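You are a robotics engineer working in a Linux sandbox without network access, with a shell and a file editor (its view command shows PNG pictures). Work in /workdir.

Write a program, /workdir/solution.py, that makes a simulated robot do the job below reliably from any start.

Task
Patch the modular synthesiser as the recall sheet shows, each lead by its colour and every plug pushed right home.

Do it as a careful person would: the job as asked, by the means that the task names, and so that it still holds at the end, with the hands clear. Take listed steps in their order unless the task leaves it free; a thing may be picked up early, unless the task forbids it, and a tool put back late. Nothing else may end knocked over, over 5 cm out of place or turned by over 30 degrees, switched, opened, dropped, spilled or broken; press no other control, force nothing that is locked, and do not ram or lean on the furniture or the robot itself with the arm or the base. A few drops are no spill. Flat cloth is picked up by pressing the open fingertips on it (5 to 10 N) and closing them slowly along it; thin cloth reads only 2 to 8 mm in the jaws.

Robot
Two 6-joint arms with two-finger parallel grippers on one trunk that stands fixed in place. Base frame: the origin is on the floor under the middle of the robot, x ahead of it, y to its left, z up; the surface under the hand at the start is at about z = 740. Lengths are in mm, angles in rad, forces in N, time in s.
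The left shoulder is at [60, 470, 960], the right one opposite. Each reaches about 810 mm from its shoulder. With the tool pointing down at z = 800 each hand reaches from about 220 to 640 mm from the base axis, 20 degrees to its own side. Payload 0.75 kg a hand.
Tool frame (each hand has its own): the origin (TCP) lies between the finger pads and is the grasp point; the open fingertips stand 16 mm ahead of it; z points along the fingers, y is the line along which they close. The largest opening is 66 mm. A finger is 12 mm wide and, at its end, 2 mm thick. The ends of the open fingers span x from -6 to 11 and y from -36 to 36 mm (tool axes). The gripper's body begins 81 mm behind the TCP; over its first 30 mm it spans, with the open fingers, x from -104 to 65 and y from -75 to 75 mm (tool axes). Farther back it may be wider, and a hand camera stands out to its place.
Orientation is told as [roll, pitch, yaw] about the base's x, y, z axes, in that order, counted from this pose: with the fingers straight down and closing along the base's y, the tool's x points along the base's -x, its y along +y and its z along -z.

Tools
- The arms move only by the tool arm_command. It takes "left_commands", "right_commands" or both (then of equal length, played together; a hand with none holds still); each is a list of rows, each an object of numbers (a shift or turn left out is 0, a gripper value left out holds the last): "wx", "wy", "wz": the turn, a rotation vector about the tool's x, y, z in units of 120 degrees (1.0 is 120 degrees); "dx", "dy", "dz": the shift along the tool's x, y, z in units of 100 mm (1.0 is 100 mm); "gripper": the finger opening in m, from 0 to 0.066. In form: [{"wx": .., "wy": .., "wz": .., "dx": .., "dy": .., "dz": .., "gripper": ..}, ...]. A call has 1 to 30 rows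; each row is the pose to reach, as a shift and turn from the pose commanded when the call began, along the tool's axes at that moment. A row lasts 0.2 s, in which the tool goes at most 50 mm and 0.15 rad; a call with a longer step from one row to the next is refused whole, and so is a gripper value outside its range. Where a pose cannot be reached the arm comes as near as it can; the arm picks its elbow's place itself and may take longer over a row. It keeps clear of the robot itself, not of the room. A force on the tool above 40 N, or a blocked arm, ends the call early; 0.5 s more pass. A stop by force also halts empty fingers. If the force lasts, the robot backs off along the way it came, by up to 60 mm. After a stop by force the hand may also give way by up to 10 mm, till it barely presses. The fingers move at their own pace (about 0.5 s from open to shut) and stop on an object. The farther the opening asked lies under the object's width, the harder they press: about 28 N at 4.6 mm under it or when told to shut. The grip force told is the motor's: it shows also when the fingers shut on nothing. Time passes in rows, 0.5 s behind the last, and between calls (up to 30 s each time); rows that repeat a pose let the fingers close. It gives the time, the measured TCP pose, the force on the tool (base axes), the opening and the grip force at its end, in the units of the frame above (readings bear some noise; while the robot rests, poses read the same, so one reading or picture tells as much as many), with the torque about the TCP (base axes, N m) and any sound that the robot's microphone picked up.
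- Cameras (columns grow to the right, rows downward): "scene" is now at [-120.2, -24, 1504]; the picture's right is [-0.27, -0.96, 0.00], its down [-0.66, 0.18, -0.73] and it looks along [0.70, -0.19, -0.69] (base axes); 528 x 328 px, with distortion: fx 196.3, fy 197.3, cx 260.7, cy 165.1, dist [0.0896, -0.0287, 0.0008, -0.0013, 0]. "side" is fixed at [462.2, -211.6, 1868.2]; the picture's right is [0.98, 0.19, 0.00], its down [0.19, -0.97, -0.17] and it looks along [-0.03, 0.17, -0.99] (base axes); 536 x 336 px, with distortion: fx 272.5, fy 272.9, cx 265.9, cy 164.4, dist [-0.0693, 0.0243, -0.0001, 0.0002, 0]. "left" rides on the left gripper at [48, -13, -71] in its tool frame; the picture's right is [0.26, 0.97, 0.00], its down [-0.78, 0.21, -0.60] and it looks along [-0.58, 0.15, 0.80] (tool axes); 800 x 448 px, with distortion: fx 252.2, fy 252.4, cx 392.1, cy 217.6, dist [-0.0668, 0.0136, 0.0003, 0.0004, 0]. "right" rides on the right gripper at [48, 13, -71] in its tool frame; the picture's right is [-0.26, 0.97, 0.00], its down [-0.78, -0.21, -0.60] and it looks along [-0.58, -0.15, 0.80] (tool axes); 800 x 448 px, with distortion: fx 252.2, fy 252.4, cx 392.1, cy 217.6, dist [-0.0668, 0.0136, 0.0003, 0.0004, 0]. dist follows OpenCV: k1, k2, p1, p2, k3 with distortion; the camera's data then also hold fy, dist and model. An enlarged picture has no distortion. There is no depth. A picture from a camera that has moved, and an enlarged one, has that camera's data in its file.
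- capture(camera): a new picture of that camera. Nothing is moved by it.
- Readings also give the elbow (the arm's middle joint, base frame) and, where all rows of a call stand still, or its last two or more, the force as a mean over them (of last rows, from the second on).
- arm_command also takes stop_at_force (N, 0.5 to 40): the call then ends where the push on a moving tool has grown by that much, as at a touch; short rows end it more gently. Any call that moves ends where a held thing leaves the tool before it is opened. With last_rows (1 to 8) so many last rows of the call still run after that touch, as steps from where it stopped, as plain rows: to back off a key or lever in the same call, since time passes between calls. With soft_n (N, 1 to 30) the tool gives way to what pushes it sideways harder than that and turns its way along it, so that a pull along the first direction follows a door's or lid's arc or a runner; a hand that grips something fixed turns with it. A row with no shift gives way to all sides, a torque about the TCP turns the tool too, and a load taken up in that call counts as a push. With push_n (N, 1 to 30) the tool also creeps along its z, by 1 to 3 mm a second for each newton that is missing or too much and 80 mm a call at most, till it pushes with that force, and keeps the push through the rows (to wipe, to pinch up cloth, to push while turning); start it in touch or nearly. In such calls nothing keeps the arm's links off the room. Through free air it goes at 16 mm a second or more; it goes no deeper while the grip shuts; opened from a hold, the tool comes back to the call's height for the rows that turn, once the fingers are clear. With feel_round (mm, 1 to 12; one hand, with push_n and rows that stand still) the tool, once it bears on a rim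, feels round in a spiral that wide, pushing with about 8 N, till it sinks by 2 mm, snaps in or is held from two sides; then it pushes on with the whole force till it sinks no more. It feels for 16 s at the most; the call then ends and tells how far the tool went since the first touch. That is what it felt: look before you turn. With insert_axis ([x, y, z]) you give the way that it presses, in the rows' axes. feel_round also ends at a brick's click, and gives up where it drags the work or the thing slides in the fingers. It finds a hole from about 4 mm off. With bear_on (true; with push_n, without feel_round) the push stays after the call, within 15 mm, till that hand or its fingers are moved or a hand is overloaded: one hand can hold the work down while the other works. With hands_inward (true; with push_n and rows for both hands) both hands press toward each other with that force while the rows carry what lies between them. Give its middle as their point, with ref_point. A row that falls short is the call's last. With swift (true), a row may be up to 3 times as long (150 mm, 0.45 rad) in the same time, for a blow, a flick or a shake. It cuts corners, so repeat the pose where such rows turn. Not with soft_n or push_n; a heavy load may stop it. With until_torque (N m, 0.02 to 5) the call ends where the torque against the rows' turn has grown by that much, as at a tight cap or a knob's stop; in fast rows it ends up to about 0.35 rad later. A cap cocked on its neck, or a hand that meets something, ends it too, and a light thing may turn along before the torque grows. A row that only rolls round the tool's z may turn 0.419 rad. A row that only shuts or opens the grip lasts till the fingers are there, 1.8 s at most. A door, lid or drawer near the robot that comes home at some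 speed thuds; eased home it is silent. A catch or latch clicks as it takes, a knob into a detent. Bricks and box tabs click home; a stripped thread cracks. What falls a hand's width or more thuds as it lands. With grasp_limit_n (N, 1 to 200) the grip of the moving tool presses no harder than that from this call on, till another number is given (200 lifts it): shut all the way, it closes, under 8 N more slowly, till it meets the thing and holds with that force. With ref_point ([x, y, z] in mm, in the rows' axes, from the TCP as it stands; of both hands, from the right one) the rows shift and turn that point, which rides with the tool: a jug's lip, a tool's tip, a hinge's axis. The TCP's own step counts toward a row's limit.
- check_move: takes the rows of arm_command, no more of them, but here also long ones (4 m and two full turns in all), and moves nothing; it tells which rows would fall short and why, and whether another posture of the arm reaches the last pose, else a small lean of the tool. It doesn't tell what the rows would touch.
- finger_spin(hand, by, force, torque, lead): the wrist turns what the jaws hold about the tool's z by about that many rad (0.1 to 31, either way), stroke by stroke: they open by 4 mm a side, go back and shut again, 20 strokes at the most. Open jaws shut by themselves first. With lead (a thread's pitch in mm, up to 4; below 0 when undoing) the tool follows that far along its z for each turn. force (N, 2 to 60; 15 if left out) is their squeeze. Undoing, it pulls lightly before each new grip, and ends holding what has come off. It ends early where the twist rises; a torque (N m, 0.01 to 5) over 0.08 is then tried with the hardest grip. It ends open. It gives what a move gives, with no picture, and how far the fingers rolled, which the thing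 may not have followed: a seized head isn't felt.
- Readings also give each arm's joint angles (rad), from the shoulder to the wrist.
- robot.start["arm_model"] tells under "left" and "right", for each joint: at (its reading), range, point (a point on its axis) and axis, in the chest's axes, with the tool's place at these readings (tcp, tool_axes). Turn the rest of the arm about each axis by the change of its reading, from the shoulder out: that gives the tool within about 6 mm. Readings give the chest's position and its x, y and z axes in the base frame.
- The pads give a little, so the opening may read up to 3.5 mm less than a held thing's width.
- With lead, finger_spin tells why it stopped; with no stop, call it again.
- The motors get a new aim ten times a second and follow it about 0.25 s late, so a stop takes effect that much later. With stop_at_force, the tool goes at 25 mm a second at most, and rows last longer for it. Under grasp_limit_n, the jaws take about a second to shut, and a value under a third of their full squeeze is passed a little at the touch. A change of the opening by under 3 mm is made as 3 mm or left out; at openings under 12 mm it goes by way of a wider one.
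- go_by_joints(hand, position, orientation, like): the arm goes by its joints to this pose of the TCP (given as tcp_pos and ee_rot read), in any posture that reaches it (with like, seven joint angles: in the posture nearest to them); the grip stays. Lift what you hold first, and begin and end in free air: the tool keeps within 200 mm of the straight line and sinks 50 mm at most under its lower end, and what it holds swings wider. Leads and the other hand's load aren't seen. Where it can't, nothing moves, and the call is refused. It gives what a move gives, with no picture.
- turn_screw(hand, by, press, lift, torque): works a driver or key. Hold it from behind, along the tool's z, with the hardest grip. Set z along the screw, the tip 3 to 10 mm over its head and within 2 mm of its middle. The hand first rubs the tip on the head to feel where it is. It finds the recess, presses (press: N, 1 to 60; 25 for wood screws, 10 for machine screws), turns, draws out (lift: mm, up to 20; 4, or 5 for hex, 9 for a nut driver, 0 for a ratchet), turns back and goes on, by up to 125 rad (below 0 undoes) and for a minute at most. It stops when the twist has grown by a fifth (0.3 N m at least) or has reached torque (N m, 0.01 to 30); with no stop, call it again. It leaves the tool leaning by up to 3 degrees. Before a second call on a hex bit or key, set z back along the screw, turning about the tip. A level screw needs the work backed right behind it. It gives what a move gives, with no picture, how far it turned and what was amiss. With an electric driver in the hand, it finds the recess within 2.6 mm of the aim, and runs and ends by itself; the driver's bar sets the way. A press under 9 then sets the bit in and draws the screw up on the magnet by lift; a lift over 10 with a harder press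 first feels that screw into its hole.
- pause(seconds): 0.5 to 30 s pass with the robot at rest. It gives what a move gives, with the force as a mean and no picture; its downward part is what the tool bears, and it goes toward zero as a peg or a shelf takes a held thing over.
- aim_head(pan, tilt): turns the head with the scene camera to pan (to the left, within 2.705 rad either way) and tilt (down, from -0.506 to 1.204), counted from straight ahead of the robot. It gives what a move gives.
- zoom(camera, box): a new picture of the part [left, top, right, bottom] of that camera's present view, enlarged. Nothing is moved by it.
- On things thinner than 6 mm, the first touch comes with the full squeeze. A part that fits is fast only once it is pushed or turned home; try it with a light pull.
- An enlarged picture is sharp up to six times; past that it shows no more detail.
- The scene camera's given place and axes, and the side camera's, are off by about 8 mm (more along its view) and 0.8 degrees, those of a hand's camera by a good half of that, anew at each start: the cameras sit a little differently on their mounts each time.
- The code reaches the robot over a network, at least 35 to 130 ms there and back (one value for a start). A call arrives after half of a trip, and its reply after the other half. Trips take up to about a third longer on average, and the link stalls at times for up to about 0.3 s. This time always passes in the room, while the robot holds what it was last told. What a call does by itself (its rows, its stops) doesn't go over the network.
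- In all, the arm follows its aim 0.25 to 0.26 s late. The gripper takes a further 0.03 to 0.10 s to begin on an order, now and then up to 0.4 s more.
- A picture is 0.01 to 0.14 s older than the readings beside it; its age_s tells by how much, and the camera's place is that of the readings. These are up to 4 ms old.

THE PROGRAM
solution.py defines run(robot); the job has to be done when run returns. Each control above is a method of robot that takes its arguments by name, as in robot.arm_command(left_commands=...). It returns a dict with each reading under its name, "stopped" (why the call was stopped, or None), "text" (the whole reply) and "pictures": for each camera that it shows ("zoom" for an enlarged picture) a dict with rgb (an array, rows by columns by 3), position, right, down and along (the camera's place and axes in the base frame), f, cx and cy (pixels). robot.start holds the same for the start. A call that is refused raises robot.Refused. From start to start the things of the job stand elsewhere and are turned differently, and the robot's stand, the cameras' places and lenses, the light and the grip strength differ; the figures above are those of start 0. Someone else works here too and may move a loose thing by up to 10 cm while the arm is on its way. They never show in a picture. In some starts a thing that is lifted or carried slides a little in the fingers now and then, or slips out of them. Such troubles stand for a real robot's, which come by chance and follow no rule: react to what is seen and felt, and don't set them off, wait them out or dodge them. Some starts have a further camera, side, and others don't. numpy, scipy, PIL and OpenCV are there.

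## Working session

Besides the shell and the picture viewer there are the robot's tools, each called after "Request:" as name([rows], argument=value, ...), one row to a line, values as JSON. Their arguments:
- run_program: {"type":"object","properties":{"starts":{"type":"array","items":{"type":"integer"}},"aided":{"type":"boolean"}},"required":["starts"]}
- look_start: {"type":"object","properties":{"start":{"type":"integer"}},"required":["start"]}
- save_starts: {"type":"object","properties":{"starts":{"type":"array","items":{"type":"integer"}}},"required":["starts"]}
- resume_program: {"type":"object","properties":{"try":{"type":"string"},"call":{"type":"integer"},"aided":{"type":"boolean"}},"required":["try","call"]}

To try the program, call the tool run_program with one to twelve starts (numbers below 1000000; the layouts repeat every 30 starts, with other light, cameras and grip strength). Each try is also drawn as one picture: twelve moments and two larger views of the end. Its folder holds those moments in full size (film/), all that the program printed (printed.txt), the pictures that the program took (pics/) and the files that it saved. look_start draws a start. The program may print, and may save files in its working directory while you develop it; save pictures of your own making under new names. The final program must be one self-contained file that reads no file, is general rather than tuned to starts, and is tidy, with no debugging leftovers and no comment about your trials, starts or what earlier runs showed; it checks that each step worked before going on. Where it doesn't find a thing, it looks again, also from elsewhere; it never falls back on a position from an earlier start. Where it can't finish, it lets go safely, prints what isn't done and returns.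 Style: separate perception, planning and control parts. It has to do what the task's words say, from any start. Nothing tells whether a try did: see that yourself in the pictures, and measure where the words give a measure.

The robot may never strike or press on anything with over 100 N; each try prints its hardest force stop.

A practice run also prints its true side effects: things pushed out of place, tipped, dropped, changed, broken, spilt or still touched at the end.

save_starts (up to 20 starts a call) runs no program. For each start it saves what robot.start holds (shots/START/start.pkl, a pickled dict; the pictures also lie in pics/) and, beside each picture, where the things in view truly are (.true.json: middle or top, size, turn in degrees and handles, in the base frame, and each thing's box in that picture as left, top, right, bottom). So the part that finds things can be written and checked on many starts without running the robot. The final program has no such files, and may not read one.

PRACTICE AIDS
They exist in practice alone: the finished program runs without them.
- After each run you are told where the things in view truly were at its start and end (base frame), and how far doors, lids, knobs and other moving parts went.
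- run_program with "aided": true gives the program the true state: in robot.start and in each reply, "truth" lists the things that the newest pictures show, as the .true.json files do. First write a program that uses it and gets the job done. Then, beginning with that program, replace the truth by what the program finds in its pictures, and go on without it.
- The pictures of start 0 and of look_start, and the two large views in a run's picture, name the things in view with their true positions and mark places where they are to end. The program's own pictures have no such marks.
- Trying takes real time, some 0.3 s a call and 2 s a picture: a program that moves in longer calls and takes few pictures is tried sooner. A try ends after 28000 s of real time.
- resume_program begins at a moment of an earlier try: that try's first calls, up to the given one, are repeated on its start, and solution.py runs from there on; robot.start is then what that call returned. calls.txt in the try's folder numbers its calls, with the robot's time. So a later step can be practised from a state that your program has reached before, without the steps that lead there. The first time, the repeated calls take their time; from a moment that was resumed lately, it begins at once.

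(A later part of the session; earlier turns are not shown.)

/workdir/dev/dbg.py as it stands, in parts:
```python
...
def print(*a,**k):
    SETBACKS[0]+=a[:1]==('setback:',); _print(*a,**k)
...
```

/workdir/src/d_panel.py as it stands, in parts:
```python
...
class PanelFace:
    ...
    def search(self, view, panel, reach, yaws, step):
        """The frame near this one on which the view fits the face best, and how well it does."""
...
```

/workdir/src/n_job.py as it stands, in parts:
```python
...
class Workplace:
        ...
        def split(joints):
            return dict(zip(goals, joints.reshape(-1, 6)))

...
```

View /workdir/tmp/m.png

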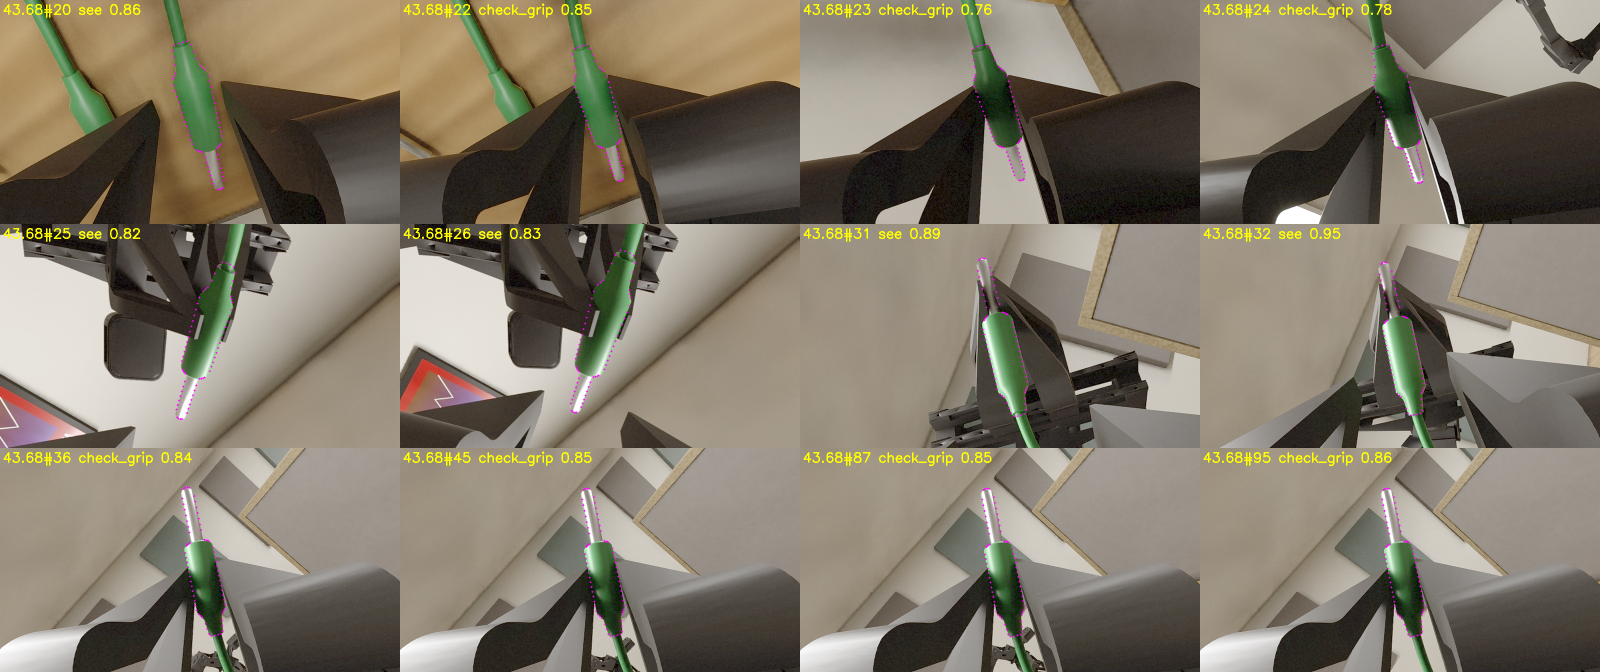

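```bash
cd /workdir; grep -vE "chose at" runs/043_start68/printed.txt | cut -c1-170 | awk '/t=597/{f=1} f' | grep -vE "probe|fit#|grip#" | head -170
```

```text
  >insert green left 4 t=597 c=388
    azimuth -20 [ 1.1  0.8  1.4 -1.   0.6  1.4]
    holds at 43.0 slant 45.3 [ 0.3 12.6] 13.0
    holds at 49.6 slant 51.1 [0.1 4.9] 12.3
    jack 0.69 [-0.9  0.2  1.2]
    holds at 42.8 slant 45.2 [ 0.2 12.9] 12.3
    push 8 19.9 [-3.2  3.2  6.8] False
    push 14 11.5 [-2.   2.  10.7] False
    push 19 -0.8 [-1.7  1.8 13.1] True
  plan green [('right', 10)]
  >insert green right 10 t=633 c=408
    azimuth 112 [ 0.5  0.6  1.7  1.1  1.  -2.2]
    holds at 49.6 slant 51.8 [0. 5.] 12.2
    panel check 0.57 [1. 0.] 0.2
    jack 0.67 [ 0.2 -1.   0.8]
    holds at 49.5 slant 51.9 [0.  5.2] 12.2
    push 8 11.4 [-1.4 -2.4  5.6] False
    push 14 10.0 [-2.3 -3.3 12.8] False
    push 19 1.2 [-2.  -2.6 16. ] False
    push 24 -1.4 [-3.1 -2.8 21.8] True
>take_stock green right False t=672 c=432
  lying right {'white': [[495, -427, 748], [492, -408, 748]], 'purple': [[416, -553, 748], [407, -509, 748]]} {'white': 0.8, 'purple': 0.0}
>patch_lead yellow t=677 c=436
  plan yellow [('right', 0), ('right', 2)]
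  >pick yellow left t=680 c=437
    down [ 0.7 -0.1  1.1] [-4.4  1.5  1.7]
    holds at 13.3 slant -75.3 [0.  9.6] 5.0
    holds at 13.6 slant -75.6 [0.2 9.9] 5.0
  >lift yellow left t=692 c=448
  plan yellow [('right', 0), ('right', 2)]
  >hang yellow left t=704 c=451
  holds at 13.4 slant -75.3 [ 0.2 10.1] 5.0
  >take yellow right 0 t=708 c=453
    swing 14.1
    swing 0.7
    hangs [ 271.6   50.9 1034.5] [-0.  0.  1.] [-5.8 -9.2 -2.7]
    holds at 48.4 slant 50.1 [0.1 4.3] 12.6
  plan yellow [('right', 0), ('right', 2)]
  >insert yellow right 0 t=752 c=468
    azimuth 32 [ 1.1  0.9  1.1 -1.   0.5  1.3]
    holds at 48.2 slant 50.2 [0.1 5.2] 12.6
    holds at 13.7 slant -75.6 [ 0.2 10.6] 5.0
    jack 0.72 [-0.4 -0.3  0.6]
    holds at 48.6 slant 50.3 [-0.   4.9] 12.5
    push 8 18.0 [-2.4 -3.8  6.8] False
    push 14 12.8 [-3.6 -4.9 11. ] False
    push 19 10.1 [-2.  -3.6 15.3] False
    push 24 -0.6 [-2.4 -3.7 19.3] True
  plan yellow [('right', 2)]
  >hand_over yellow left t=782 c=486
    handover [361.6  33.5 983.3] [-0.6  0.7  0.4]
    holds at 13.6 slant -75.7 [ 0.2 10.2] 5.0
    holds at 48.2 slant 51.1 [0.1 5.4] 13.0
    holds at 47.8 slant 51.6 [-0.   5.9] 13.0
  plan yellow [('right', 2)]
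  >insert yellow right 2 t=811 c=503
    azimuth 20 [ 1.1  0.8  1.4 -1.3  0.6  1.7]
    holds at 47.9 slant 51.6 [0.1 6. ] 13.0
    jack 0.68 [-2.1 -0.4  1.2]
    holds at 48.0 slant 51.7 [0.2 5.8] 13.0
    push 8 12.2 [-2.7 -3.2  4.6] False
    push 14 10.5 [-3.4 -3.3 10.9] False
    push 19 3.6 [-1.7 -1.7 15.4] False
    push 24 -1.4 [-2.  -2.5 20.3] True
>take_stock yellow left False t=848 c=528
  lying left {'blue': [[485, 206, 747], [493, 177, 747]], 'red': [[390, 440, 747], [366, 402, 747]]} {'blue': 0.0, 'red': 0.0}
>patch_lead white t=854 c=532
  plan white [('left', 1), ('right', 6)]
  >pick white right t=856 c=533
    down [ 3.8 -0.3  5.4] [ 3.  -1.2 15.5]
    holds at 9.9 slant -82.1 [ 0.  16.5] 4.5
    STOPPED 546 right (row 1: the arm can't take that pose from this posture; short by 0.0 mm and 0.052 rad)
setback: the right hand got a poor grip on the white plug
  >recover white t=873 c=551
>take_stock white left False t=878 c=558
  lying left {'blue': [[485, 206, 747], [493, 177, 747]], 'red': [[390, 440, 747], [366, 402, 747]]} {'blue': 0.0, 'red': 0.0}
>take_stock white right False t=884 c=562
  lying right {'white': [[490, -389, 748], [493, -424, 747]], 'purple': [[416, -553, 748], [407, -509, 748]]} {'white': 0.0, 'purple': 0.0}
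>patch_lead white t=892 c=567
  plan white [('left', 1), ('right', 6)]
  >pick white right t=892 c=567
    down [-0.5  0.2  0.6] [-0.8  0.2  0.6]
    holds at 14.8 slant -90.0 [0.1 9.5] 5.0
    holds at 14.6 slant -90.6 [0.1 9.7] 5.0
  >lift white right t=906 c=580
  plan white [('left', 1), ('right', 6)]
  >hand_over white right t=918 c=583
    handover [ 411.1  -33.4 1377.9] [-0.8  0.3 -0.5]
    holds at 14.6 slant -90.9 [-0.   9.9] 5.0
    holds at 49.3 slant 51.5 [0.  4.7] 13.0
    holds at 49.2 slant 51.6 [0.  4.8] 13.0
  plan white [('left', 1), ('right', 6)]
  >hang white left t=946 c=600
  holds at 49.2 slant 51.6 [0.2 5.1] 13.0
  >take white right 6 t=949 c=602
    swing 0.1
    hangs [ 238.6   67.8 1041.3] [ 0. -0.  1.] [-21.2   7.2  -3.1]
    holds at 48.0 slant 50.4 [0.  6.4] 12.6
  plan white [('left', 1), ('right', 6)]
  >insert white left 1 t=962 c=613
    azimuth 20 [ 1.1  0.7  1.6 -1.   1.2  2.1]
    holds at 49.3 slant 51.9 [0.3 4.7] 12.6
    holds at 48.0 slant 50.5 [0.1 5.9] 12.8
    jack 0.64 [-2.5 -0.9  1.5]
    holds at 49.3 slant 51.9 [0.2 4.8] 12.6
    push 8 11.1 [-1.4  0.7  5.1] False
    push 14 9.0 [-3.6  2.5 13. ] False
    push 19 -1.0 [-2.7  2.5 15.7] True
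  plan white [('right', 6)]
  >insert white right 6 t=1014 c=633
    azimuth -12 [ 1.1  0.8  1.5 -1.1  1.   2. ]
    holds at 48.2 slant 50.6 [0.1 6.3] 12.6
    jack 0.29 [-1.4  0.  -0.3]
    panel check 0.32 [-1. -0.] 0.0
    jack 0.00 [0. 0. 0.]
    panel check 0.31 [-1. -0.] 0.2
setback: OSCILLATOR PITCH does not show where it should
  >recover white t=1041 c=650
    holds at 48.0 slant 50.7 [0.1 6.6] 12.6
  plan white [('right', 6)]
  >insert white right 6 t=1041 c=651
    azimuth -16 [ 1.1  0.8  1.4 -1.1  1.   2. ]
    holds at 48.0 slant 50.8 [0.1 6.5] 12.6
    jack 0.39 [ 1.3 -0.8 -2.3]
    holds at 48.0 slant 50.8 [0.  6.8] 12.6
    push 8 21.9 [-3.6 -2.6  7.4] False
    push 14 19.9 [-4.4 -2.5 12.2] False
    push 19 11.9 [-4.1 -2.8 15.9] False
    push 24 1.6 [-4.5 -4.  20.5] True
>take_stock white right False t=1074 c=674
  lying right {'purple': [[415, -553, 748], [407, -509, 748]]} {'purple': 0.0}
>patch_lead red t=1079 c=678
  plan red [('right', 7), ('right', 9)]
  >pick red left t=1082 c=679
    down [-0.4  1.  -0.3] [ 2.6 -0.9 -1.7]
    holds at 15.8 slant -90.2 [0.4 8.8] 5.0
    holds at 15.8 slant -90.4 [0.2 8.7] 5.0
  >lift red left t=1094 c=691
  plan red [('right', 7), ('right', 9)]
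  >hang red left t=1106 c=694
  holds at 15.7 slant -90.5 [0.4 8.9] 5.0
  >take red right 7 t=1111 c=696
    swing 1.5
    hangs [ 322.    66.7 1036.8] [-0.  0.  1.] [13.1  2.3 -3.6]
    holds at 48.7 slant 51.7 [-0.  7.] 13.0
  plan red [('right', 7), ('right', 9)]
  >insert red right 7 t=1125 c=709
    azimuth -20 [ 1.2  0.8  1.5 -1.1  1.1  2.1]
    holds at 48.8 slant 51.5 [-0.   6.9] 13.0
    holds at 15.7 slant -90.7 [0.2 8.6] 5.0
    panel check 0.29 [-1. -0.] 0.2
    jack 0.62 [-1.1 -0.1 -0.3]
    holds at 48.8 slant 51.6 [-0.   6.9] 13.0
    push 8 13.4 [-2.2 -2.2  5.7] False
    push 14 11.6 [-3.8 -4.1 12.6] False
    push 19 10.6 [-3.5 -3.5 17.6] False
    push 24 0.2 [-2.6 -3.6 20.4] True
  plan red [('right', 9)]
  >hand_over red left t=1156 c=728
    handover [ 340.4  -25.9 1055.8] [-0.9  0.2 -0.4]
    holds at 15.7 slant -90.6 [0.3 8.7] 5.0
    holds at 48.2 slant 50.7 [-0.   5.6] 12.6
    holds at 48.1 slant 50.8 [-0.   5.7] 12.6
  plan red [('right', 9)]
  >insert red right 9 t=1182 c=744
    azimuth 88 [ 0.5  0.6  1.8  1.3  0.7 -2.2]
    holds at 48.2 slant 51.2 [0.1 5.6] 12.5
    panel check 0.35 [ 0. -1.] 0.5
    jack 0.73 [-0.4 -0.7  0.5]
    holds at 48.4 slant 51.3 [-0.   5.4] 12.5
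```

```bash
cd /workdir; grep -vE "chose at" runs/043_start68/printed.txt | cut -c1-170 | awk '/t=1182/{f=1} f' | grep -vE "probe" | tail -42; grep -n "thud" -B1 runs/043_start68/calls.txt | cut -c1-300 | head
```

```text
  >insert red right 9 t=1182 c=744
    azimuth 88 [ 0.5  0.6  1.8  1.3  0.7 -2.2]
    grip#272 right 0.3 0.93
    holds at 48.2 slant 51.2 [0.1 5.6] 12.5
    panel check 0.35 [ 0. -1.] 0.5
    jack 0.73 [-0.4 -0.7  0.5]
    grip#275 right 0.3 0.89
    holds at 48.4 slant 51.3 [-0.   5.4] 12.5
    push 8 18.7 [-1.4 -2.8  7.1] False
    push 14 12.1 [-2.2 -3.4 11.8] False
    push 19 3.2 [-1.5 -1.  15. ] False
    push 24 -1.2 [-2.7 -1.7 21.4] True
>take_stock red left False t=1221 c=768
  lying left {'blue': [[485, 206, 747], [492, 177, 747]]} {'blue': 0.0}
>patch_lead blue t=1226 c=772
  plan blue [('right', 3), ('right', 13)]
  >pick blue left t=1226 c=772
    fit#280 0.89 [-0.6 -0.9 -0.3] 1.1
    fit#281 0.98 [-0.3  0.2  0.7] 0.8
    fit#282 0.98 [ 0.2 -0.6  0.4] 1.3
    down [-0.3  1.6 -0.6] [ 2.6 -2.5  0.6]
    grip#283 left 1.5 0.84
    holds at 14.1 slant -89.9 [0.2 8.6] 5.0
    grip#284 left 0.3 0.83
    holds at 14.2 slant -89.8 [0.4 8.6] 5.0
  >lift blue left t=1239 c=785
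    HEARD heard: thud
    STOPPED stopped in row 16 (left hand): the held thing left the tool; the commanded pose is now the
setback: the left hand does not hold the blue plug
  >recover blue t=1247 c=791
FAILED 1253.8 RuntimeError('too many setbacks') ['run:2418', 'job:2415', 'work:2316']
																																																																																																																																																																										
seated 8 t 1253.8 real 1952
```

```bash
cd /workdir; for s in 69 72; do echo == $s; grep -vE "chose at" runs/043_start$s/printed.txt | cut -c1-150 | awk '/>patch_lead white/{f=1} /patch_lead (red|green|blue|purple|yellow)/{f=0} f' | grep -vE "fit#" | head -90; done
```

```text
== 69
>patch_lead white t=478 c=290
  plan white [('left', 1), ('left', 6)]
  >pick white right t=478 c=290
    down [ 0.9 -0.7 -0. ] [ 5.2  2.2 -1. ]
    grip#98 right 1.5 0.52
    holds at 48.1 slant -76.9 [0.4 9.5] 12.2
    grip#99 right 0.3 0.53
    holds at 48.1 slant -77.0 [0.4 9.5] 12.2
  >lift white right t=495 c=305
  plan white [('left', 1), ('right', 6)]
  >hand_over white right t=508 c=308
    handover [ 377.4   21.6 1394.8] [-0.1  0.  -1. ]
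    grip#100 right 0.3 0.40
setback: the white plug does not show in the right hand
  >recover white t=512 c=314
    grip#103 right 0.3 0.41
setback: the white plug does not show in the right hand
    >lay_down white right t=512 c=315
>take_stock white left False t=534 c=328
  lying left {'blue': [[579, 135, 747], [560, 175, 747]], 'red': [[549, 420, 747], [550, 465, 747]]} {'blue': 0.0, 'red': 0.0}
>take_stock white right False t=539 c=332
  lying right {'white': [[382, -296, 749], [374, -335, 749]], 'purple': [[653, -346, 747], [646, -302, 748]]} {'white': 0.0, 'purple': 0.0}
>patch_lead white t=547 c=337
  plan white [('left', 1), ('left', 6)]
  >pick white right t=547 c=337
    down [ 0.1 -0.8  0.7] [0.4 0.1 1.8]
    grip#113 right 1.5 0.79
    holds at 13.7 slant -91.4 [0.3 9.1] 4.8
    grip#114 right 0.3 0.74
    holds at 13.6 slant -91.5 [0.3 9.2] 4.8
  >lift white right t=559 c=348
  plan white [('left', 1), ('left', 6)]
  >hang white right t=571 c=351
  grip#115 right 0.3 0.50
  grip#115 right 4.0 0.80
  holds at 10.5 slant -89.9 [0.3 9.9] 4.8
  >take white left 1 t=575 c=353
    swing 1.5
    hangs [ 278.   -34.3 1017.7] [ 0.  -0.1  1. ] [-7.8 11.3 -2.3]
    grip#121 left 1.5 0.87
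    holds at 48.5 slant 51.2 [-0.2  6. ] 12.5
  plan white [('left', 1), ('left', 6)]
  >insert white left 1 t=589 c=364
    azimuth 20 [ 1.2  0.6  1.9 -1.1  1.   2.3]
    grip#122 left 0.3 0.84
    holds at 48.6 slant 51.1 [-0.2  5.8] 12.5
    grip#123 right 0.3 0.63
    holds at 10.6 slant -90.3 [0.2 9.9] 4.8
    jack 0.62 [-0.8 -1.   1.4]
    grip#126 left 0.3 0.87
    holds at 48.7 slant 51.2 [0.1 6.2] 12.2
    probe [-0.1 -0.1 -1.9] [-0.5  2.9  1.1]
    probe [ 1.1 -0.7 -2.6] [-0.2  1.5  4.5]
    probe [ 1.   0.8 -6.8] [ 3.1 -0.1  2. ]
    push 8 8.5 [0.4 1.5 5.6] False
    push 14 -1.9 [-2.4  4.3 11.8] True
  plan white [('left', 6)]
  >hand_over white right t=617 c=383
    handover [ 271.4  163.8 1049.3] [-0.9 -0.2 -0.3]
    grip#127 right 0.3 0.79
    holds at 10.5 slant -90.5 [0.1 9.9] 4.8
    grip#131 left 1.5 0.57
    holds at 50.2 slant 50.7 [-0.1  4.3] 12.2
    grip#132 left 0.3 0.76
    holds at 50.2 slant 50.8 [-0.1  4.4] 12.2
  plan white [('left', 6)]
  >insert white left 6 t=643 c=398
    azimuth -8 [ 1.2  0.8  1.3 -1.2  0.7  1.8]
    grip#133 left 0.3 0.86
    holds at 50.0 slant 51.3 [-0.1  4.6] 12.2
    jack 0.53 [ 0.9 -0.3 -1.2]
    grip#136 left 0.3 0.80
    holds at 50.0 slant 51.3 [-0.1  4.9] 12.2
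    probe [0.3 0.5 1.1] [-1.1  3.6  3.8]
    probe [ 0.5 -0.   1.1] [-4.4  3.8  6.1]
    probe [ 0.8 -0.2  1.2] [-2.4  2.   7.7]
    probe [ 0.7 -0.3  1.9] [ 0.1 -1.2  0.9]
    probe [-0.   0.2  0.7] [-1.   2.2  1.2]
    probe [-0.  -0.2  0.5] [-2.  5.  3.]
    probe [-1.6  0.5  1.3] [-1.   3.6  0.9]
    probe [-0.7 -0.1 -0. ] [-1.9  4.8  1.2]
    probe [-1.1 -0.5 -0.5] [0.  1.4 3.9]
    probe [-1.4 -0.2 -1.1] [-1.2  1.   2.6]
    probe [-1.3  0.  -2.3] [-2.1  3.3  1.9]
    probe [-1.3  0.2 -3.7] [-1.8  5.5  1.8]
    push 8 20.6 [-3.6  5.8  5.3] False
    push 14 13.7 [-3.7  5.4 11. ] False
    push 19 5.4 [-1.8  3.9 14.3] False
    push 24 3.5 [-2.6  5.1 21.1] False
    push 29 3.0 [-2.7  5.7 26.8] False
== 72
>patch_lead white t=642 c=406
  plan white [('left', 1), ('left', 6)]
  >pick white right t=644 c=407
    down [-0.6 -0.1 -0.5] [ 0.4 -1.6  1.3]
    grip#130 right 1.5 0.80
    holds at 13.8 slant -93.7 [0.7 6.8] 5.0
    grip#131 right 0.3 0.80
    holds at 13.8 slant -93.9 [0.6 6.9] 5.0
  >lift white right t=658 c=420
  plan white [('left', 1), ('left', 6)]
  >hang white right t=671 c=423
  grip#132 right 0.3 0.75
  holds at 13.1 slant -94.7 [0.6 6.9] 5.0
  >take white left 1 t=675 c=425
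    STOPPED 426 left  (row 16: the arm can't take that pose from this posture; short by 17.0 mm and 0.035 rad)
    swing 1.9
    hangs [ 252.9  -49.8 1036.9] [-0.1 -0.1  1. ] [-12.3  12.7  -0. ]
    grip#138 left 1.5 0.92
    holds at 49.2 slant 51.4 [0.1 6. ] 12.5
  plan white [('left', 1), ('left', 6)]
  >insert white left 1 t=694 c=437
    azimuth 20 [ 1.   0.7  1.7 -1.   1.   2.1]
    grip#139 left 0.3 0.90
    holds at 49.5 slant 51.6 [0.1 5.5] 12.2
    grip#140 right 0.3 0.75
    holds at 13.0 slant -95.3 [0.6 6.7] 5.0
    jack 0.62 [-3.3 -0.2  0.3]
    grip#143 left 0.3 0.91
    holds at 49.6 slant 51.5 [0.1 5.3] 12.2
    probe [-0.8  0.9 -1.3] [-0.9  0.   0.6]
    probe [-0.7  0.7 -4. ] [-2.3  1.7  0.4]
    push 8 11.7 [-3.7  3.6  5.1] False
    push 14 10.4 [-4.1  3.7 12.6] False
    push 19 -0.2 [-2.   3.4 16. ] True
  plan white [('left', 6)]
  >hand_over white right t=726 c=456
    handover [ 308.   140.  1015.1] [-0.9 -0.3 -0.3]
    grip#144 right 0.3 0.77
    holds at 13.1 slant -96.7 [0.5 6.9] 5.0
    grip#148 left 1.5 0.54
    holds at 47.4 slant 51.1 [0.1 5.8] 12.2
    grip#149 left 0.3 0.69
    holds at 47.4 slant 51.1 [0.1 5.8] 12.2
  plan white [('left', 6)]
  >insert white left 6 t=753 c=472
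    azimuth -24 [ 1.   0.8  1.4 -1.1  0.5  1.6]
    grip#150 left 0.3 0.74
    holds at 47.5 slant 51.2 [-0.1  5.4] 12.2
    jack 0.70 [-1.7  0.4  0.4]
    grip#153 left 0.3 0.67
    holds at 47.3 slant 51.1 [-0.1  5.5] 12.2
    probe [ 0.3 -0.2 -1.1] [-0.4 -0.3  1.9]
    probe [-1.   1.1 -4.2] [-1.9  2.7  1.7]
    push 8 19.2 [-2.7  3.2  6.6] False
    push 14 17.9 [-1.8  1.9 10.8] False
    push 19 9.1 [-1.6  2.3 15.2] False
    push 24 3.3 [-1.8  3.5 20.9] False
    push 29 2.5 [-1.9  4.5 27. ] False
    push 30 2.0 [ 1.9  1.8 29.8] False
    push 30 1.8 [ 4.7 -0.4 30.6] False
    pull 8 -27.047311698475255 [12.7 -9.6 21.6]
    pull 16 -27.091131403108875 [10.6 -8.1  7.1]
    pull 24 -25.778764598598514 [ 9.  -8.6 -1. ]
    pull 30 -24.514608257255873 [  9.4 -11.2 -10.2]
    STOPPED stopped in row 6 (left hand): the arm was blocked; the commanded pose is now the measured 
    pull 30 -22.84931747218127 [  9.7 -13.4 -16.7]
    pull 30 -22.46831947728674 [ 8.1 -9.8 -5.7]
setback: the white plug can't be pulled out
  >recover white t=803 c=504
  plan white [('left', 6)]
  >unplug white left 1 t=809 c=507
    standing white 0.54 [-1.7  1.4 -1. ] [1.3 0.3]
    panel check 0.34 [-2.   0.3] 0.5
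    empty? 0.00 [0. 0. 0.]
setback: the white plug does not show in CLOCK HALF
  >recover white t=820 c=520
  plan white [('left', 6)]
  >unplug white left 1 t=826 c=523
    panel check 0.52 [-0.8  1.1] 0.3
    standing white 0.90 [-2.7  3.2  1.2] [ 0.2 -0.6]
    grip#164 left 1.5 0.68
    holds at 49.2 slant 52.0 [-0.   4.7] 13.0
    pull 8 -28.43987349553754 [ 3.6 -3.6 -5.4]
    pull 16 -28.25641798717072 [  6.4  -6.3 -14.4]
    HEARD heard: pop
    pull 24 11.833153441424543 [  3.4  -2.8 -10.2]
    grip#165 left 0.3 0.74
    holds at 49.2 slant 52.4 [-0.1  5.3] 13.0
    >lift white left t=845 c=536
      STOPPED stopped in row 9 (left hand): the arm was blocked; the commanded pose is now the measured 
```

```bash
cd /workdir; grep -vE "chose at" runs/043_start69/printed.txt | cut -c1-150 | awk '/push 29 3.0/{f=1} f' | grep -vE "fit#|probe" | head -60; echo =====; grep -vE "chose at" runs/043_start72/printed.txt | cut -c1-150 | awk '/t=845 c=536/{f=1} f' | grep -vE "fit#|probe" | head -120
```

```text
    push 29 3.0 [-2.7  5.7 26.8] False
    push 30 2.7 [-0.8  4.9 30.4] False
    push 30 2.8 [ 2.   1.7 31.1] False
    pull 8 -27.227680888671784 [11.1 -8.1 18.4]
    pull 16 -26.133462149051525 [ 8.8 -7.3  4.5]
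    pull 24 -24.43659277532163 [  9.3 -10.7  -3.6]
    pull 30 -22.59591498428756 [  9.  -12.8 -11.6]
    STOPPED stopped in row 5 (left hand): the arm was blocked; the commanded pose is now the measured 
    pull 30 -22.60180137341615 [  9.2 -15.8 -14. ]
    pull 30 -21.776212608862238 [  7.9 -10.2  -5.1]
setback: the white plug can't be pulled out
  >recover white t=710 c=442
  plan white [('right', 6)]
  >unplug white left 1 t=717 c=445
    standing white 0.93 [-1.9 -1.8  1.3] [ 0.3 -0.5]
    grip#141 left 1.5 0.75
    holds at 48.8 slant 51.5 [-0.4  5.6] 12.2
    pull 8 -26.899224986238323 [ 3.2 -2.  -5. ]
    HEARD heard: pop
    pull 16 -6.39292443817078 [ 2.3 -3.2 -8.8]
    grip#142 left 0.3 0.83
    holds at 48.7 slant 50.5 [-0.2  5.8] 12.2
    >lift white left t=735 c=457
      STOPPED stopped in row 9 (left hand): the arm was blocked; the commanded pose is now the measured 
setback: a free move was cut short (stopped in row 9 (left hand): the arm was blocked; the commanded pose is now the measured one)
  >recover white t=750 c=464
    grip#145 left 0.3 0.44
    grip#145 left 4.0 0.74
    holds at 46.3 slant 66.6 [ 0.3 10.1] 12.5
  plan white [('left', 1), ('right', 6)]
  >hand_over white left t=750 c=465
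    handover [ 323.8   16.6 1415.5] [-0.8  0.6 -0.1]
    grip#146 left 0.3 0.75
    holds at 46.6 slant 67.4 [0.  9.2] 12.2
    grip#150 right 1.5 0.65
    holds at 14.4 slant -111.5 [0.1 6.4] 4.8
    grip#151 right 0.3 0.73
    holds at 14.3 slant -111.4 [0.2 6.2] 4.8
  plan white [('left', 1), ('right', 6)]
  >hand_over white right t=780 c=482
    handover [ 331.9   49.1 1382.7] [-0.9  0.5 -0.1]
    grip#152 right 0.3 0.74
    holds at 14.4 slant -112.1 [0.2 6.3] 4.8
    grip#156 left 1.5 0.89
    holds at 48.7 slant 51.8 [-0.1  5. ] 12.8
    grip#157 left 0.3 0.93
    holds at 48.6 slant 51.7 [-0.1  5. ] 12.8
  plan white [('left', 1), ('right', 6)]
  >hang white left t=801 c=496
  grip#158 left 0.3 0.91
  holds at 48.7 slant 51.6 [-0.2  4.6] 12.8
  >take white right 6 t=805 c=498
    swing 2.4
    hangs [ 301.9   43.1 1035.9] [0.1 0.1 1. ] [ 27.5 -18.7  -8.6]
    grip#165 right 1.5 0.65
    holds at 47.4 slant 51.0 [0.3 5.3] 12.8
  plan white [('left', 1), ('right', 6)]
  >insert white left 1 t=820 c=511
    azimuth 24 [ 1.2  0.6  1.8 -1.1  1.   2.3]
    grip#166 left 0.3 0.85
=====
    >lift white left t=845 c=536
      STOPPED stopped in row 9 (left hand): the arm was blocked; the commanded pose is now the measured 
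setback: a free move was cut short (stopped in row 9 (left hand): the arm was blocked; the commanded pose is now the measured one)
  >recover white t=860 c=543
    grip#168 left 0.3 0.39
    grip#168 left 4.0 0.59
    grip#168 left 10.0 0.79
    holds at 45.9 slant 87.5 [ 0.1 10.3] 12.5
  plan white [('left', 1), ('left', 6)]
  >hand_over white left t=860 c=544
    handover [ 380.5  -71.4 1399.9] [-0.9 -0.3 -0.2]
    grip#169 left 0.3 0.70
    holds at 45.9 slant 87.6 [ 0.2 10.4] 12.2
    grip#173 right 1.5 0.51
    grip#173 right 4.0 0.58
    holds at 10.4 slant -71.2 [-0.2  6.1] 5.0
    grip#174 right 0.3 0.67
    holds at 10.1 slant -71.3 [0.6 6.5] 5.0
  plan white [('left', 1), ('left', 6)]
  >hang white right t=892 c=561
  grip#175 right 0.3 0.71
  holds at 10.2 slant -71.3 [0.5 6.6] 5.0
  >take white left 1 t=896 c=563
    swing 1.9
    hangs [ 242.8  -85.4 1050.7] [0.1 0.1 1. ] [-18.4 -26.4   9.4]
    grip#181 left 1.5 0.90
    holds at 48.9 slant 51.6 [0.1 4.3] 12.2
  plan white [('left', 1), ('left', 6)]
  >insert white left 1 t=908 c=573
    azimuth -92 [ 0.4  0.6  1.8  1.4  0.9 -2.2]
    grip#182 left 0.3 0.76
    holds at 48.7 slant 52.0 [0.1 4.4] 12.2
    grip#183 right 0.3 0.74
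    holds at 9.9 slant -71.5 [0.5 6.7] 5.0
    panel check 0.59 [-1.8  1.3] 0.3
    jack 0.66 [-3.1  1.5 -0.1]
    grip#186 left 0.3 0.81
    holds at 49.1 slant 52.1 [0.  4.1] 12.2
    push 8 17.2 [-4.6  3.8  6. ] False
    push 14 10.6 [-3.9  4.  11. ] False
    push 19 1.7 [-2.8  3.2 15.4] False
    push 24 -0.3 [-3.6  3.9 21.9] True
  plan white [('left', 6)]
  >hand_over white right t=956 c=600
    handover [ 377.5   34.1 1090.5] [-0.4 -0.5 -0.8]
    grip#187 right 0.3 0.74
    holds at 10.1 slant -71.6 [0.4 6.8] 5.0
    grip#191 left 1.5 0.64
    holds at 47.3 slant 51.7 [0.1 5. ] 12.2
    grip#192 left 0.3 0.60
    holds at 47.3 slant 51.7 [0.3 4.5] 12.2
  plan white [('left', 6)]
  >insert white left 6 t=986 c=618
    azimuth -20 [ 1.   0.8  1.3 -1.1  0.6  1.6]
    grip#193 left 0.3 0.76
    holds at 47.2 slant 51.8 [0.1 4.5] 12.2
    jack 0.70 [-3.6  1.   0.9]
    grip#196 left 0.3 0.79
    holds at 47.0 slant 51.9 [0.1 4.7] 12.2
    push 8 15.7 [-1.9  3.2  5. ] False
    push 14 10.5 [-1.3  3.1 10.7] False
    push 19 8.5 [-1.5  3.3 16.3] False
    push 24 -1.7 [-0.2  3.1 19.6] True
>take_stock white right False t=1022 c=641
  lying right {'purple': [[622, -270, 748], [628, -242, 748]]} {'purple': 0.0}
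>patch_lead red t=1027 c=645
  plan red [('right', 7), ('right', 9)]
  >pick red left t=1029 c=646
    down [-0.8  0.1  1.8] [-0.2 -1.2  2.3]
    grip#204 left 1.5 0.90
    holds at 14.0 slant -90.2 [ 0.2 11. ] 5.0
    grip#205 left 0.3 0.96
    holds at 14.1 slant -90.2 [ 0.2 11.2] 5.0
  >lift red left t=1040 c=657
  plan red [('right', 7), ('right', 9)]
  >hang red left t=1052 c=660
  grip#206 left 0.3 0.99
  holds at 14.0 slant -90.3 [ 0.2 11.3] 5.0
  >take red right 7 t=1057 c=662
    swing 3.4
    swing 0.1
    hangs [ 302.1   83.4 1030.6] [-0.1  0.   1. ] [6.6 2.5 0.7]
setback: the right hand does not hold the red plug
  >recover red t=1085 c=686
    grip#217 left 0.3 0.98
    holds at 14.0 slant -90.3 [ 0.2 11.3] 5.0
  plan red [('right', 7), ('right', 9)]
  >hang red left t=1092 c=690
  grip#218 left 0.3 0.96
  holds at 13.9 slant -90.3 [ 0.2 11.3] 5.0
  >take red right 7 t=1094 c=692
    swing 0.2
    hangs [ 316.3   81.3 1037. ] [-0.  0.  1.] [ 9.9  3.6 -1.3]
    grip#224 right 1.5 0.97
    holds at 44.8 slant 51.4 [0.1 7. ] 13.0
  plan red [('right', 7), ('right', 9)]
  >insert red right 7 t=1110 c=707
    azimuth 0 [ 1.2  0.8  1.5 -1.2  0.9  2. ]
    grip#225 right 0.3 0.98
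    holds at 44.7 slant 51.6 [0.1 7.1] 13.0
    grip#226 left 0.3 0.94
    holds at 14.0 slant -90.1 [ 0.2 11.5] 5.0
    jack 0.00 [0. 0. 0.]
    panel check 0.37 [-2.8  1.4] 0.3
    jack 0.00 [0. 0. 0.]
    panel check 0.39 [-2.8  1.4] 0.3
setback: OSCILLATOR RAMP does not show where it should
  >recover red t=1123 c=723
    grip#234 left 0.3 0.93
    holds at 14.0 slant -90.0 [ 0.2 11.6] 5.0
    grip#235 right 0.3 0.97
    holds at 44.7 slant 51.6 [0.1 7.2] 13.0
  plan red [('right', 7), ('right', 9)]
  >insert red right 7 t=1123 c=725
    azimuth -24 [ 1.2  1.   1.  -1.   1.3  2. ]
    grip#236 right 0.3 0.86
    holds at 44.8 slant 51.6 [-0.   7.2] 13.0
    grip#237 left 0.3 0.92
    holds at 14.0 slant -90.1 [ 0.2 11.3] 5.0
    jack 0.35 [ 5.9 -4.6 -9.4]
```

```bash
cd /workdir; python3 - <<'E'
import pickle,re
for s,rng in ((72,range(484,505)),):
    C=pickle.load(open(f'runs/043_start{s}/calls.pkl','rb'))
    for n,name,k,text,b in C:
        if n in rng:
            kk={a:v for a,v in k.items() if 'commands' not in a}
            print(n,name,kk if name!='zoom' else '', '|'.join(l for l in text.split('\n') if re.match('left_tcp|left_contact|left_mom|heard|stopp|left_mean',l))[:260])
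E
grep -h "push" runs/04[03]*/printed.txt runs/034*/printed.txt | awk '{print $2,$3,$NF}' | grep True | sort | awk '{a[$1]=a[$1]" "$2} END{for(k in a) print k":"a[k]}'
```

```text
484 arm_command {'push_n': 8, 'insert_axis': [0.7787385323446366, 0.004233508088482842, 0.6273343412017116], 'soft_n': 2} left_tcp_pos: [476.0, -7.1, 836.6]|left_contact_force: [2.1, -0.7, 6.3]|left_mean force: [-2.7, 3.2, 6.6]|left_moment: [0.03, -0.1, 0.01]
485 arm_command {'push_n': 14, 'insert_axis': [0.7866500931647257, 0.004137488761918601, 0.617385221811045], 'soft_n': 2} left_tcp_pos: [476.3, -6.4, 835.3]|left_contact_force: [-0.4, 0.2, 12.2]|left_mean force: [-1.75, 1.94, 10.83]|left_moment: [0.06, -0.1, 0.03]
486 arm_command {'push_n': 19, 'insert_axis': [0.79706938305585, 0.010367381334802864, 0.6037987379907523], 'soft_n': 2} left_tcp_pos: [475.6, -5.2, 826.5]|left_contact_force: [-1.8, 3.8, 16.9]|left_mean force: [-1.64, 2.26, 15.25]|left_moment: [0.17, 0.05, -0.03]
487 arm_command {'push_n': 24, 'insert_axis': [0.8082060850916372, 0.01088484537877512, 0.5887991543488571], 'soft_n': 2} left_tcp_pos: [475.9, -4.4, 820.7]|left_contact_force: [1.5, -0.5, 22.2]|left_mean force: [-1.75, 3.45, 20.94]|left_moment: [0.08, -0.06, 0.07]
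488 arm_command {'push_n': 29, 'insert_axis': [0.817943876025482, 0.012029461594355072, 0.5751722417903709], 'soft_n': 2} left_tcp_pos: [476.6, -3.4, 819.9]|left_contact_force: [-0.5, 4.5, 29.4]|left_mean force: [-1.88, 4.49, 27.01]|left_moment: [0.17, -0.05, -0.01]
489 arm_command {'push_n': 30, 'insert_axis': [0.8323239955146591, 0.024639600924559184, 0.5537415069838927], 'soft_n': 2} left_tcp_pos: [476.4, -2.7, 819.3]|left_contact_force: [3.4, 0.0, 29.8]|left_mean force: [1.88, 1.78, 29.83]|left_moment: [0.13, -0.15, 0.02]
490 arm_command {'push_n': 30, 'insert_axis': [0.8401894414800795, 0.026666564871189107, 0.5416369602818506], 'soft_n': 2} left_tcp_pos: [476.3, -2.2, 819.2]|left_contact_force: [7.0, -3.3, 31.2]|left_mean force: [4.69, -0.44, 30.58]|left_moment: [0.01, -0.27, 0.02]
491 arm_command {'push_n': 8, 'insert_axis': [-0.8469186850202924, -0.03026448593836014, -0.5308604353823942], 'soft_n': 2} left_tcp_pos: [475.2, -3.0, 819.1]|left_contact_force: [5.5, -1.4, 17.4]|left_mean force: [12.7, -9.63, 21.6]|left_moment: [-0.15, -0.39, 0.0]
492 arm_command {'push_n': 16, 'insert_axis': [-0.8314495655299188, -0.0069710846987639935, -0.5555564993393853], 'soft_n': 2} left_tcp_pos: [474.3, -4.1, 819.2]|left_contact_force: [7.4, -4.0, -0.1]|left_mean force: [10.55, -8.12, 7.06]|left_moment: [-0.25, -0.29, 0.01]
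493 arm_command {'push_n': 24, 'insert_axis': [-0.8123336386003235, 0.00810506678126119, -0.583136662790834], 'soft_n': 2} left_tcp_pos: [473.5, -5.1, 820.5]|left_contact_force: [9.5, -10.4, -5.2]|left_mean force: [8.99, -8.63, -1.01]|left_moment: [-0.24, -0.14, 0.01]
494 arm_command {'push_n': 30, 'insert_axis': [-0.7973478094634842, 0.019555011359957405, -0.6032031766117412], 'soft_n': 2} left_tcp_pos: [472.4, -6.0, 821.8]|left_contact_force: [8.2, -12.1, -14.1]|left_mean force: [9.39, -11.22, -10.21]|left_moment: [-0.38, -0.05, -0.11]
495 arm_command {'push_n': 30, 'insert_axis': [-0.7737993378385848, 0.02631429489404203, -0.6328839882986429], 'soft_n': 2} left_tcp_pos: [471.9, -7.0, 823.5]|left_contact_force: [1.7, 0.2, 0.4]|left_mean force: [9.65, -13.43, -16.68]|left_moment: [0.03, 0.17, 0.0]|stopped in row 6 (left hand): the arm was blocked; the commanded pose is now the measured one
496 arm_command {'push_n': 30, 'insert_axis': [-0.7541199521637043, 0.028867531092787068, -0.6561019458873899], 'soft_n': 2} left_tcp_pos: [470.8, -7.1, 824.1]|left_contact_force: [9.7, -12.0, -14.0]|left_mean force: [8.08, -9.79, -5.7]|left_moment: [-0.56, -0.09, -0.1]
497 arm_command {'push_n': 1, 'insert_axis': [0.7355845045026989, -0.032390330701369624, 0.6766581878707855], 'soft_n': 2} left_tcp_pos: [472.3, -8.1, 825.0]|left_contact_force: [-6.3, 5.5, 2.7]|left_mean force: [-4.19, 4.11, -2.06]|left_moment: [0.19, 0.19, 0.09]
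498 arm_command {} left_tcp_pos: [472.2, -9.6, 825.6]|left_contact_force: [-0.7, -0.3, -0.1]|left_mean force: [-1.73, 1.24, 0.09]|left_moment: [-0.01, 0.06, 0.07]
499 arm_command {} left_tcp_pos: [444.6, 2.4, 868.1]|left_contact_force: [2.4, -3.7, -1.0]|left_moment: [0.0, 0.04, -0.01]
500 arm_command {} left_tcp_pos: [437.3, 0.5, 955.3]|left_contact_force: [0.5, 0.1, -1.4]|left_moment: [-0.06, -0.04, -0.01]
14: -0.4 -0.5 -0.6 -0.6 -0.8 -1.9 0.1
19: -0.0 -0.0 -0.1 -0.1 -0.2 -0.3 -0.3 -0.4 -0.5 -0.5 -0.6 -0.7 -0.7 -0.7 -0.8 -0.8 -0.9 -0.9 -0.9 -1.0 -1.0 -1.1 -1.1 -1.1 -1.1 -1.2 -1.2 -1.3 -1.3 -1.6 -1.9 0.0 0.0 0.1 0.2 0.2 0.3 0.5 0.6
24: -0.0 -0.0 -0.1 -0.2 -0.2 -0.3 -0.3 -0.3 -0.4 -0.4 -0.5 -0.6 -0.6 -0.6 -0.6 -0.7 -0.8 -0.8 -0.9 -0.9 -1.0 -1.0 -1.1 -1.1 -1.2 -1.2 -1.2 -1.2 -1.3 -1.4 -1.4 -1.4 -1.4 -1.5 -1.7 -1.8 -1.9 -2.0 -2.8 -5.6 0.2 0.2 0.4 1.0 1.6
29: -0.4 -1.3 -1.7
```

```bash
cd /workdir; cat > dev/presses.py <<'E'
import pickle,re,sys,glob,numpy as np
for d in sorted(sum([glob.glob(f'runs/{a}*') for a in sys.argv[1:]],[])):
    try: C=pickle.load(open(d+'/calls.pkl','rb'))
    except Exception: continue
    seq=[]
    for n,name,k,text,b in C:
        if name=='arm_command' and 'push_n' in k and k['insert_axis'][0]>0:
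            side='left' if 'left_commands' in k else 'right'
            a=np.array(k['insert_axis']); pos=eval(re.search(side+r'_tcp_pos: (.*)',text).group(1))
            seq.append((k['push_n'],np.degrees(np.arctan2(a[0],a[2])),np.degrees(np.arcsin(a[1])),pos,'snap' in text,side,n))
        elif seq:
            if len(seq)>1:
                s=seq[0]; print(d[5:],s[6],s[5][0],np.round(s[3][:2]).astype(int),' '.join(f"{q[0]}:{q[1]-s[1]:.1f},{q[2]-s[2]:.1f},z{q[3][2]-seq[-1][3][2]:.0f}{'*' if q[4] else ''}" for q in seq))
            seq=[]
E
python3 dev/presses.py 043
```

```text
043_start58 321 l [ 360 -135] 8:0.0,0.0,z18 14:0.3,0.2,z13 19:1.1,-0.1,z6 24:2.1,-0.5,z1* 1:3.7,-0.7,z0
043_start58 363 l [398 -23] 8:0.0,0.0,z18 14:0.5,-0.1,z12 19:1.4,0.2,z10 24:2.0,0.5,z-0* 1:3.0,0.8,z0
043_start68 402 l [443   0] 8:0.0,0.0,z20 14:1.3,0.2,z12 19:1.4,0.7,z0* 1:2.2,1.3,z0
043_start68 420 r [ 390 -132] 8:0.0,0.0,z12 14:0.5,0.1,z11 19:1.1,0.5,z2 24:1.5,1.0,z-1* 1:2.3,1.8,z0
043_start68 479 r [419 106] 8:0.0,0.0,z19 14:0.7,0.1,z14 19:1.5,-0.0,z10 24:3.1,-0.3,z-1* 1:4.5,-0.7,z0
043_start68 516 r [418  50] 8:0.0,0.0,z14 14:0.1,0.0,z12 19:1.2,-0.1,z4 24:2.3,-0.3,z-1* 1:3.8,-0.5,z0
043_start68 627 l [395 107] 8:0.0,0.0,z12 14:0.4,0.3,z10 19:1.3,0.4,z0* 1:1.4,0.8,z0
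043_start68 662 r [427 -57] 8:0.0,0.0,z20 14:0.4,-0.1,z18 19:1.0,-0.5,z10 24:1.7,-0.9,z-0* 1:2.5,-1.4,z0
043_start68 721 r [382 -58] 8:0.0,0.0,z13 14:0.2,-0.1,z12 19:0.6,0.2,z10 24:1.0,0.1,z-0* 1:1.1,0.1,z0
043_start68 756 r [ 431 -129] 8:0.0,0.0,z20 14:0.7,0.3,z13 19:1.7,0.7,z4 24:2.1,0.8,z-1* 1:3.4,1.4,z0
043_start69 118 l [424 153] 8:0.0,0.0,z12 14:0.4,-0.1,z10 19:0.6,-0.3,z-1* 1:1.2,-0.4,z0
043_start69 164 r [425  90] 8:0.0,0.0,z17 14:0.7,-0.0,z12 19:1.2,0.2,z-0* 1:1.7,0.7,z0
043_start69 240 l [413  19] 8:0.0,0.0,z13 14:0.3,0.0,z11 19:0.9,-0.2,z2 24:1.3,-0.4,z-1* 1:2.3,0.3,z0
043_start69 275 l [373 -92] 8:0.0,0.0,z12 14:0.5,-0.4,z6 19:1.1,-0.1,z-1* 1:2.6,-0.2,z0
043_start69 378 l [364 127] 8:0.0,0.0,z10 14:0.3,0.0,z-1* 1:0.8,-0.0,z0
043_start69 422 l [416 -36] 8:0.0,0.0,z21 14:0.6,-0.1,z13 19:1.7,0.0,z4 24:2.8,0.1,z2 29:4.2,0.4,z1 30:5.2,0.6,z0 30:6.1,0.7,z0
043_start69 524 l [364 126] 8:0.0,0.0,z11 14:0.4,0.0,z-0* 1:1.1,0.2,z0
043_start69 540 r [440 -27] 8:0.0,0.0,z18 14:0.9,-0.4,z14 19:1.3,-0.6,z2 24:1.7,-0.9,z0* 1:2.5,-1.4,z0
043_start69 596 r [397 -29] 8:0.0,0.0,z12 14:0.4,-0.2,z10 19:0.8,-0.2,z2 24:1.0,-0.3,z0* 1:1.8,-0.9,z0
043_start69 630 r [436 -77] 8:0.0,0.0,z11 14:0.4,0.1,z8 19:1.0,0.5,z0* 1:1.6,0.9,z0
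043_start69 805 l [328 -94] 8:0.0,0.0,z19 14:0.7,0.2,z12 19:1.6,0.2,z10 24:2.6,0.5,z-1* 1:4.0,0.7,z0
043_start69 825 r [ 440 -134] 8:0.0,0.0,z18 14:0.8,0.4,z11 19:1.4,1.0,z10 24:2.0,1.5,z0* 1:2.2,2.0,z0
043_start69 965 l [350  77] 8:0.0,0.0,z13 14:0.5,-0.1,z12 19:1.2,0.7,z10 24:1.6,1.3,z-0* 1:1.9,1.8,z0
043_start69 983 r [ 396 -128] 8:0.0,0.0,z18 14:0.5,0.5,z12 19:1.4,0.9,z0* 1:1.8,1.1,z0
043_start72 179 r [470  25] 8:0.0,0.0,z21 14:1.1,0.1,z20 19:2.1,0.5,z11 24:3.0,1.2,z2 29:4.2,1.7,z-1* 1:5.4,1.9,z0
043_start72 209 l [429 -59] 8:0.0,0.0,z12 14:0.6,-0.0,z10 19:1.9,0.5,z-0* 1:2.6,1.0,z0
043_start72 290 l [488 156] 8:0.0,0.0,z16 14:0.7,0.7,z9 19:1.5,1.4,z-0* 1:2.2,1.9,z0
043_start72 389 l [488 104] 8:0.0,0.0,z19 14:1.2,0.6,z12 19:2.1,0.9,z10 24:3.4,1.2,z6 29:4.6,1.9,z-0* 1:6.0,2.5,z0
043_start72 450 l [442 164] 8:0.0,0.0,z11 14:0.4,0.0,z10 19:1.3,0.6,z-0* 1:1.7,1.0,z0
043_start72 484 l [476  -7] 8:0.0,0.0,z17 14:0.7,-0.0,z16 19:1.7,0.4,z7 24:2.8,0.4,z2 29:3.7,0.4,z1 30:5.2,1.2,z0 30:6.0,1.3,z0
043_start72 593 l [466 155] 8:0.0,0.0,z18 14:1.0,-0.5,z11 19:1.9,-1.1,z2 24:2.5,-1.4,z-0* 1:3.5,-1.9,z0
043_start72 629 l [475  -7] 8:0.0,0.0,z17 14:0.5,0.0,z12 19:1.2,0.3,z10 24:2.2,0.3,z-0* 1:3.2,0.3,z0
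```

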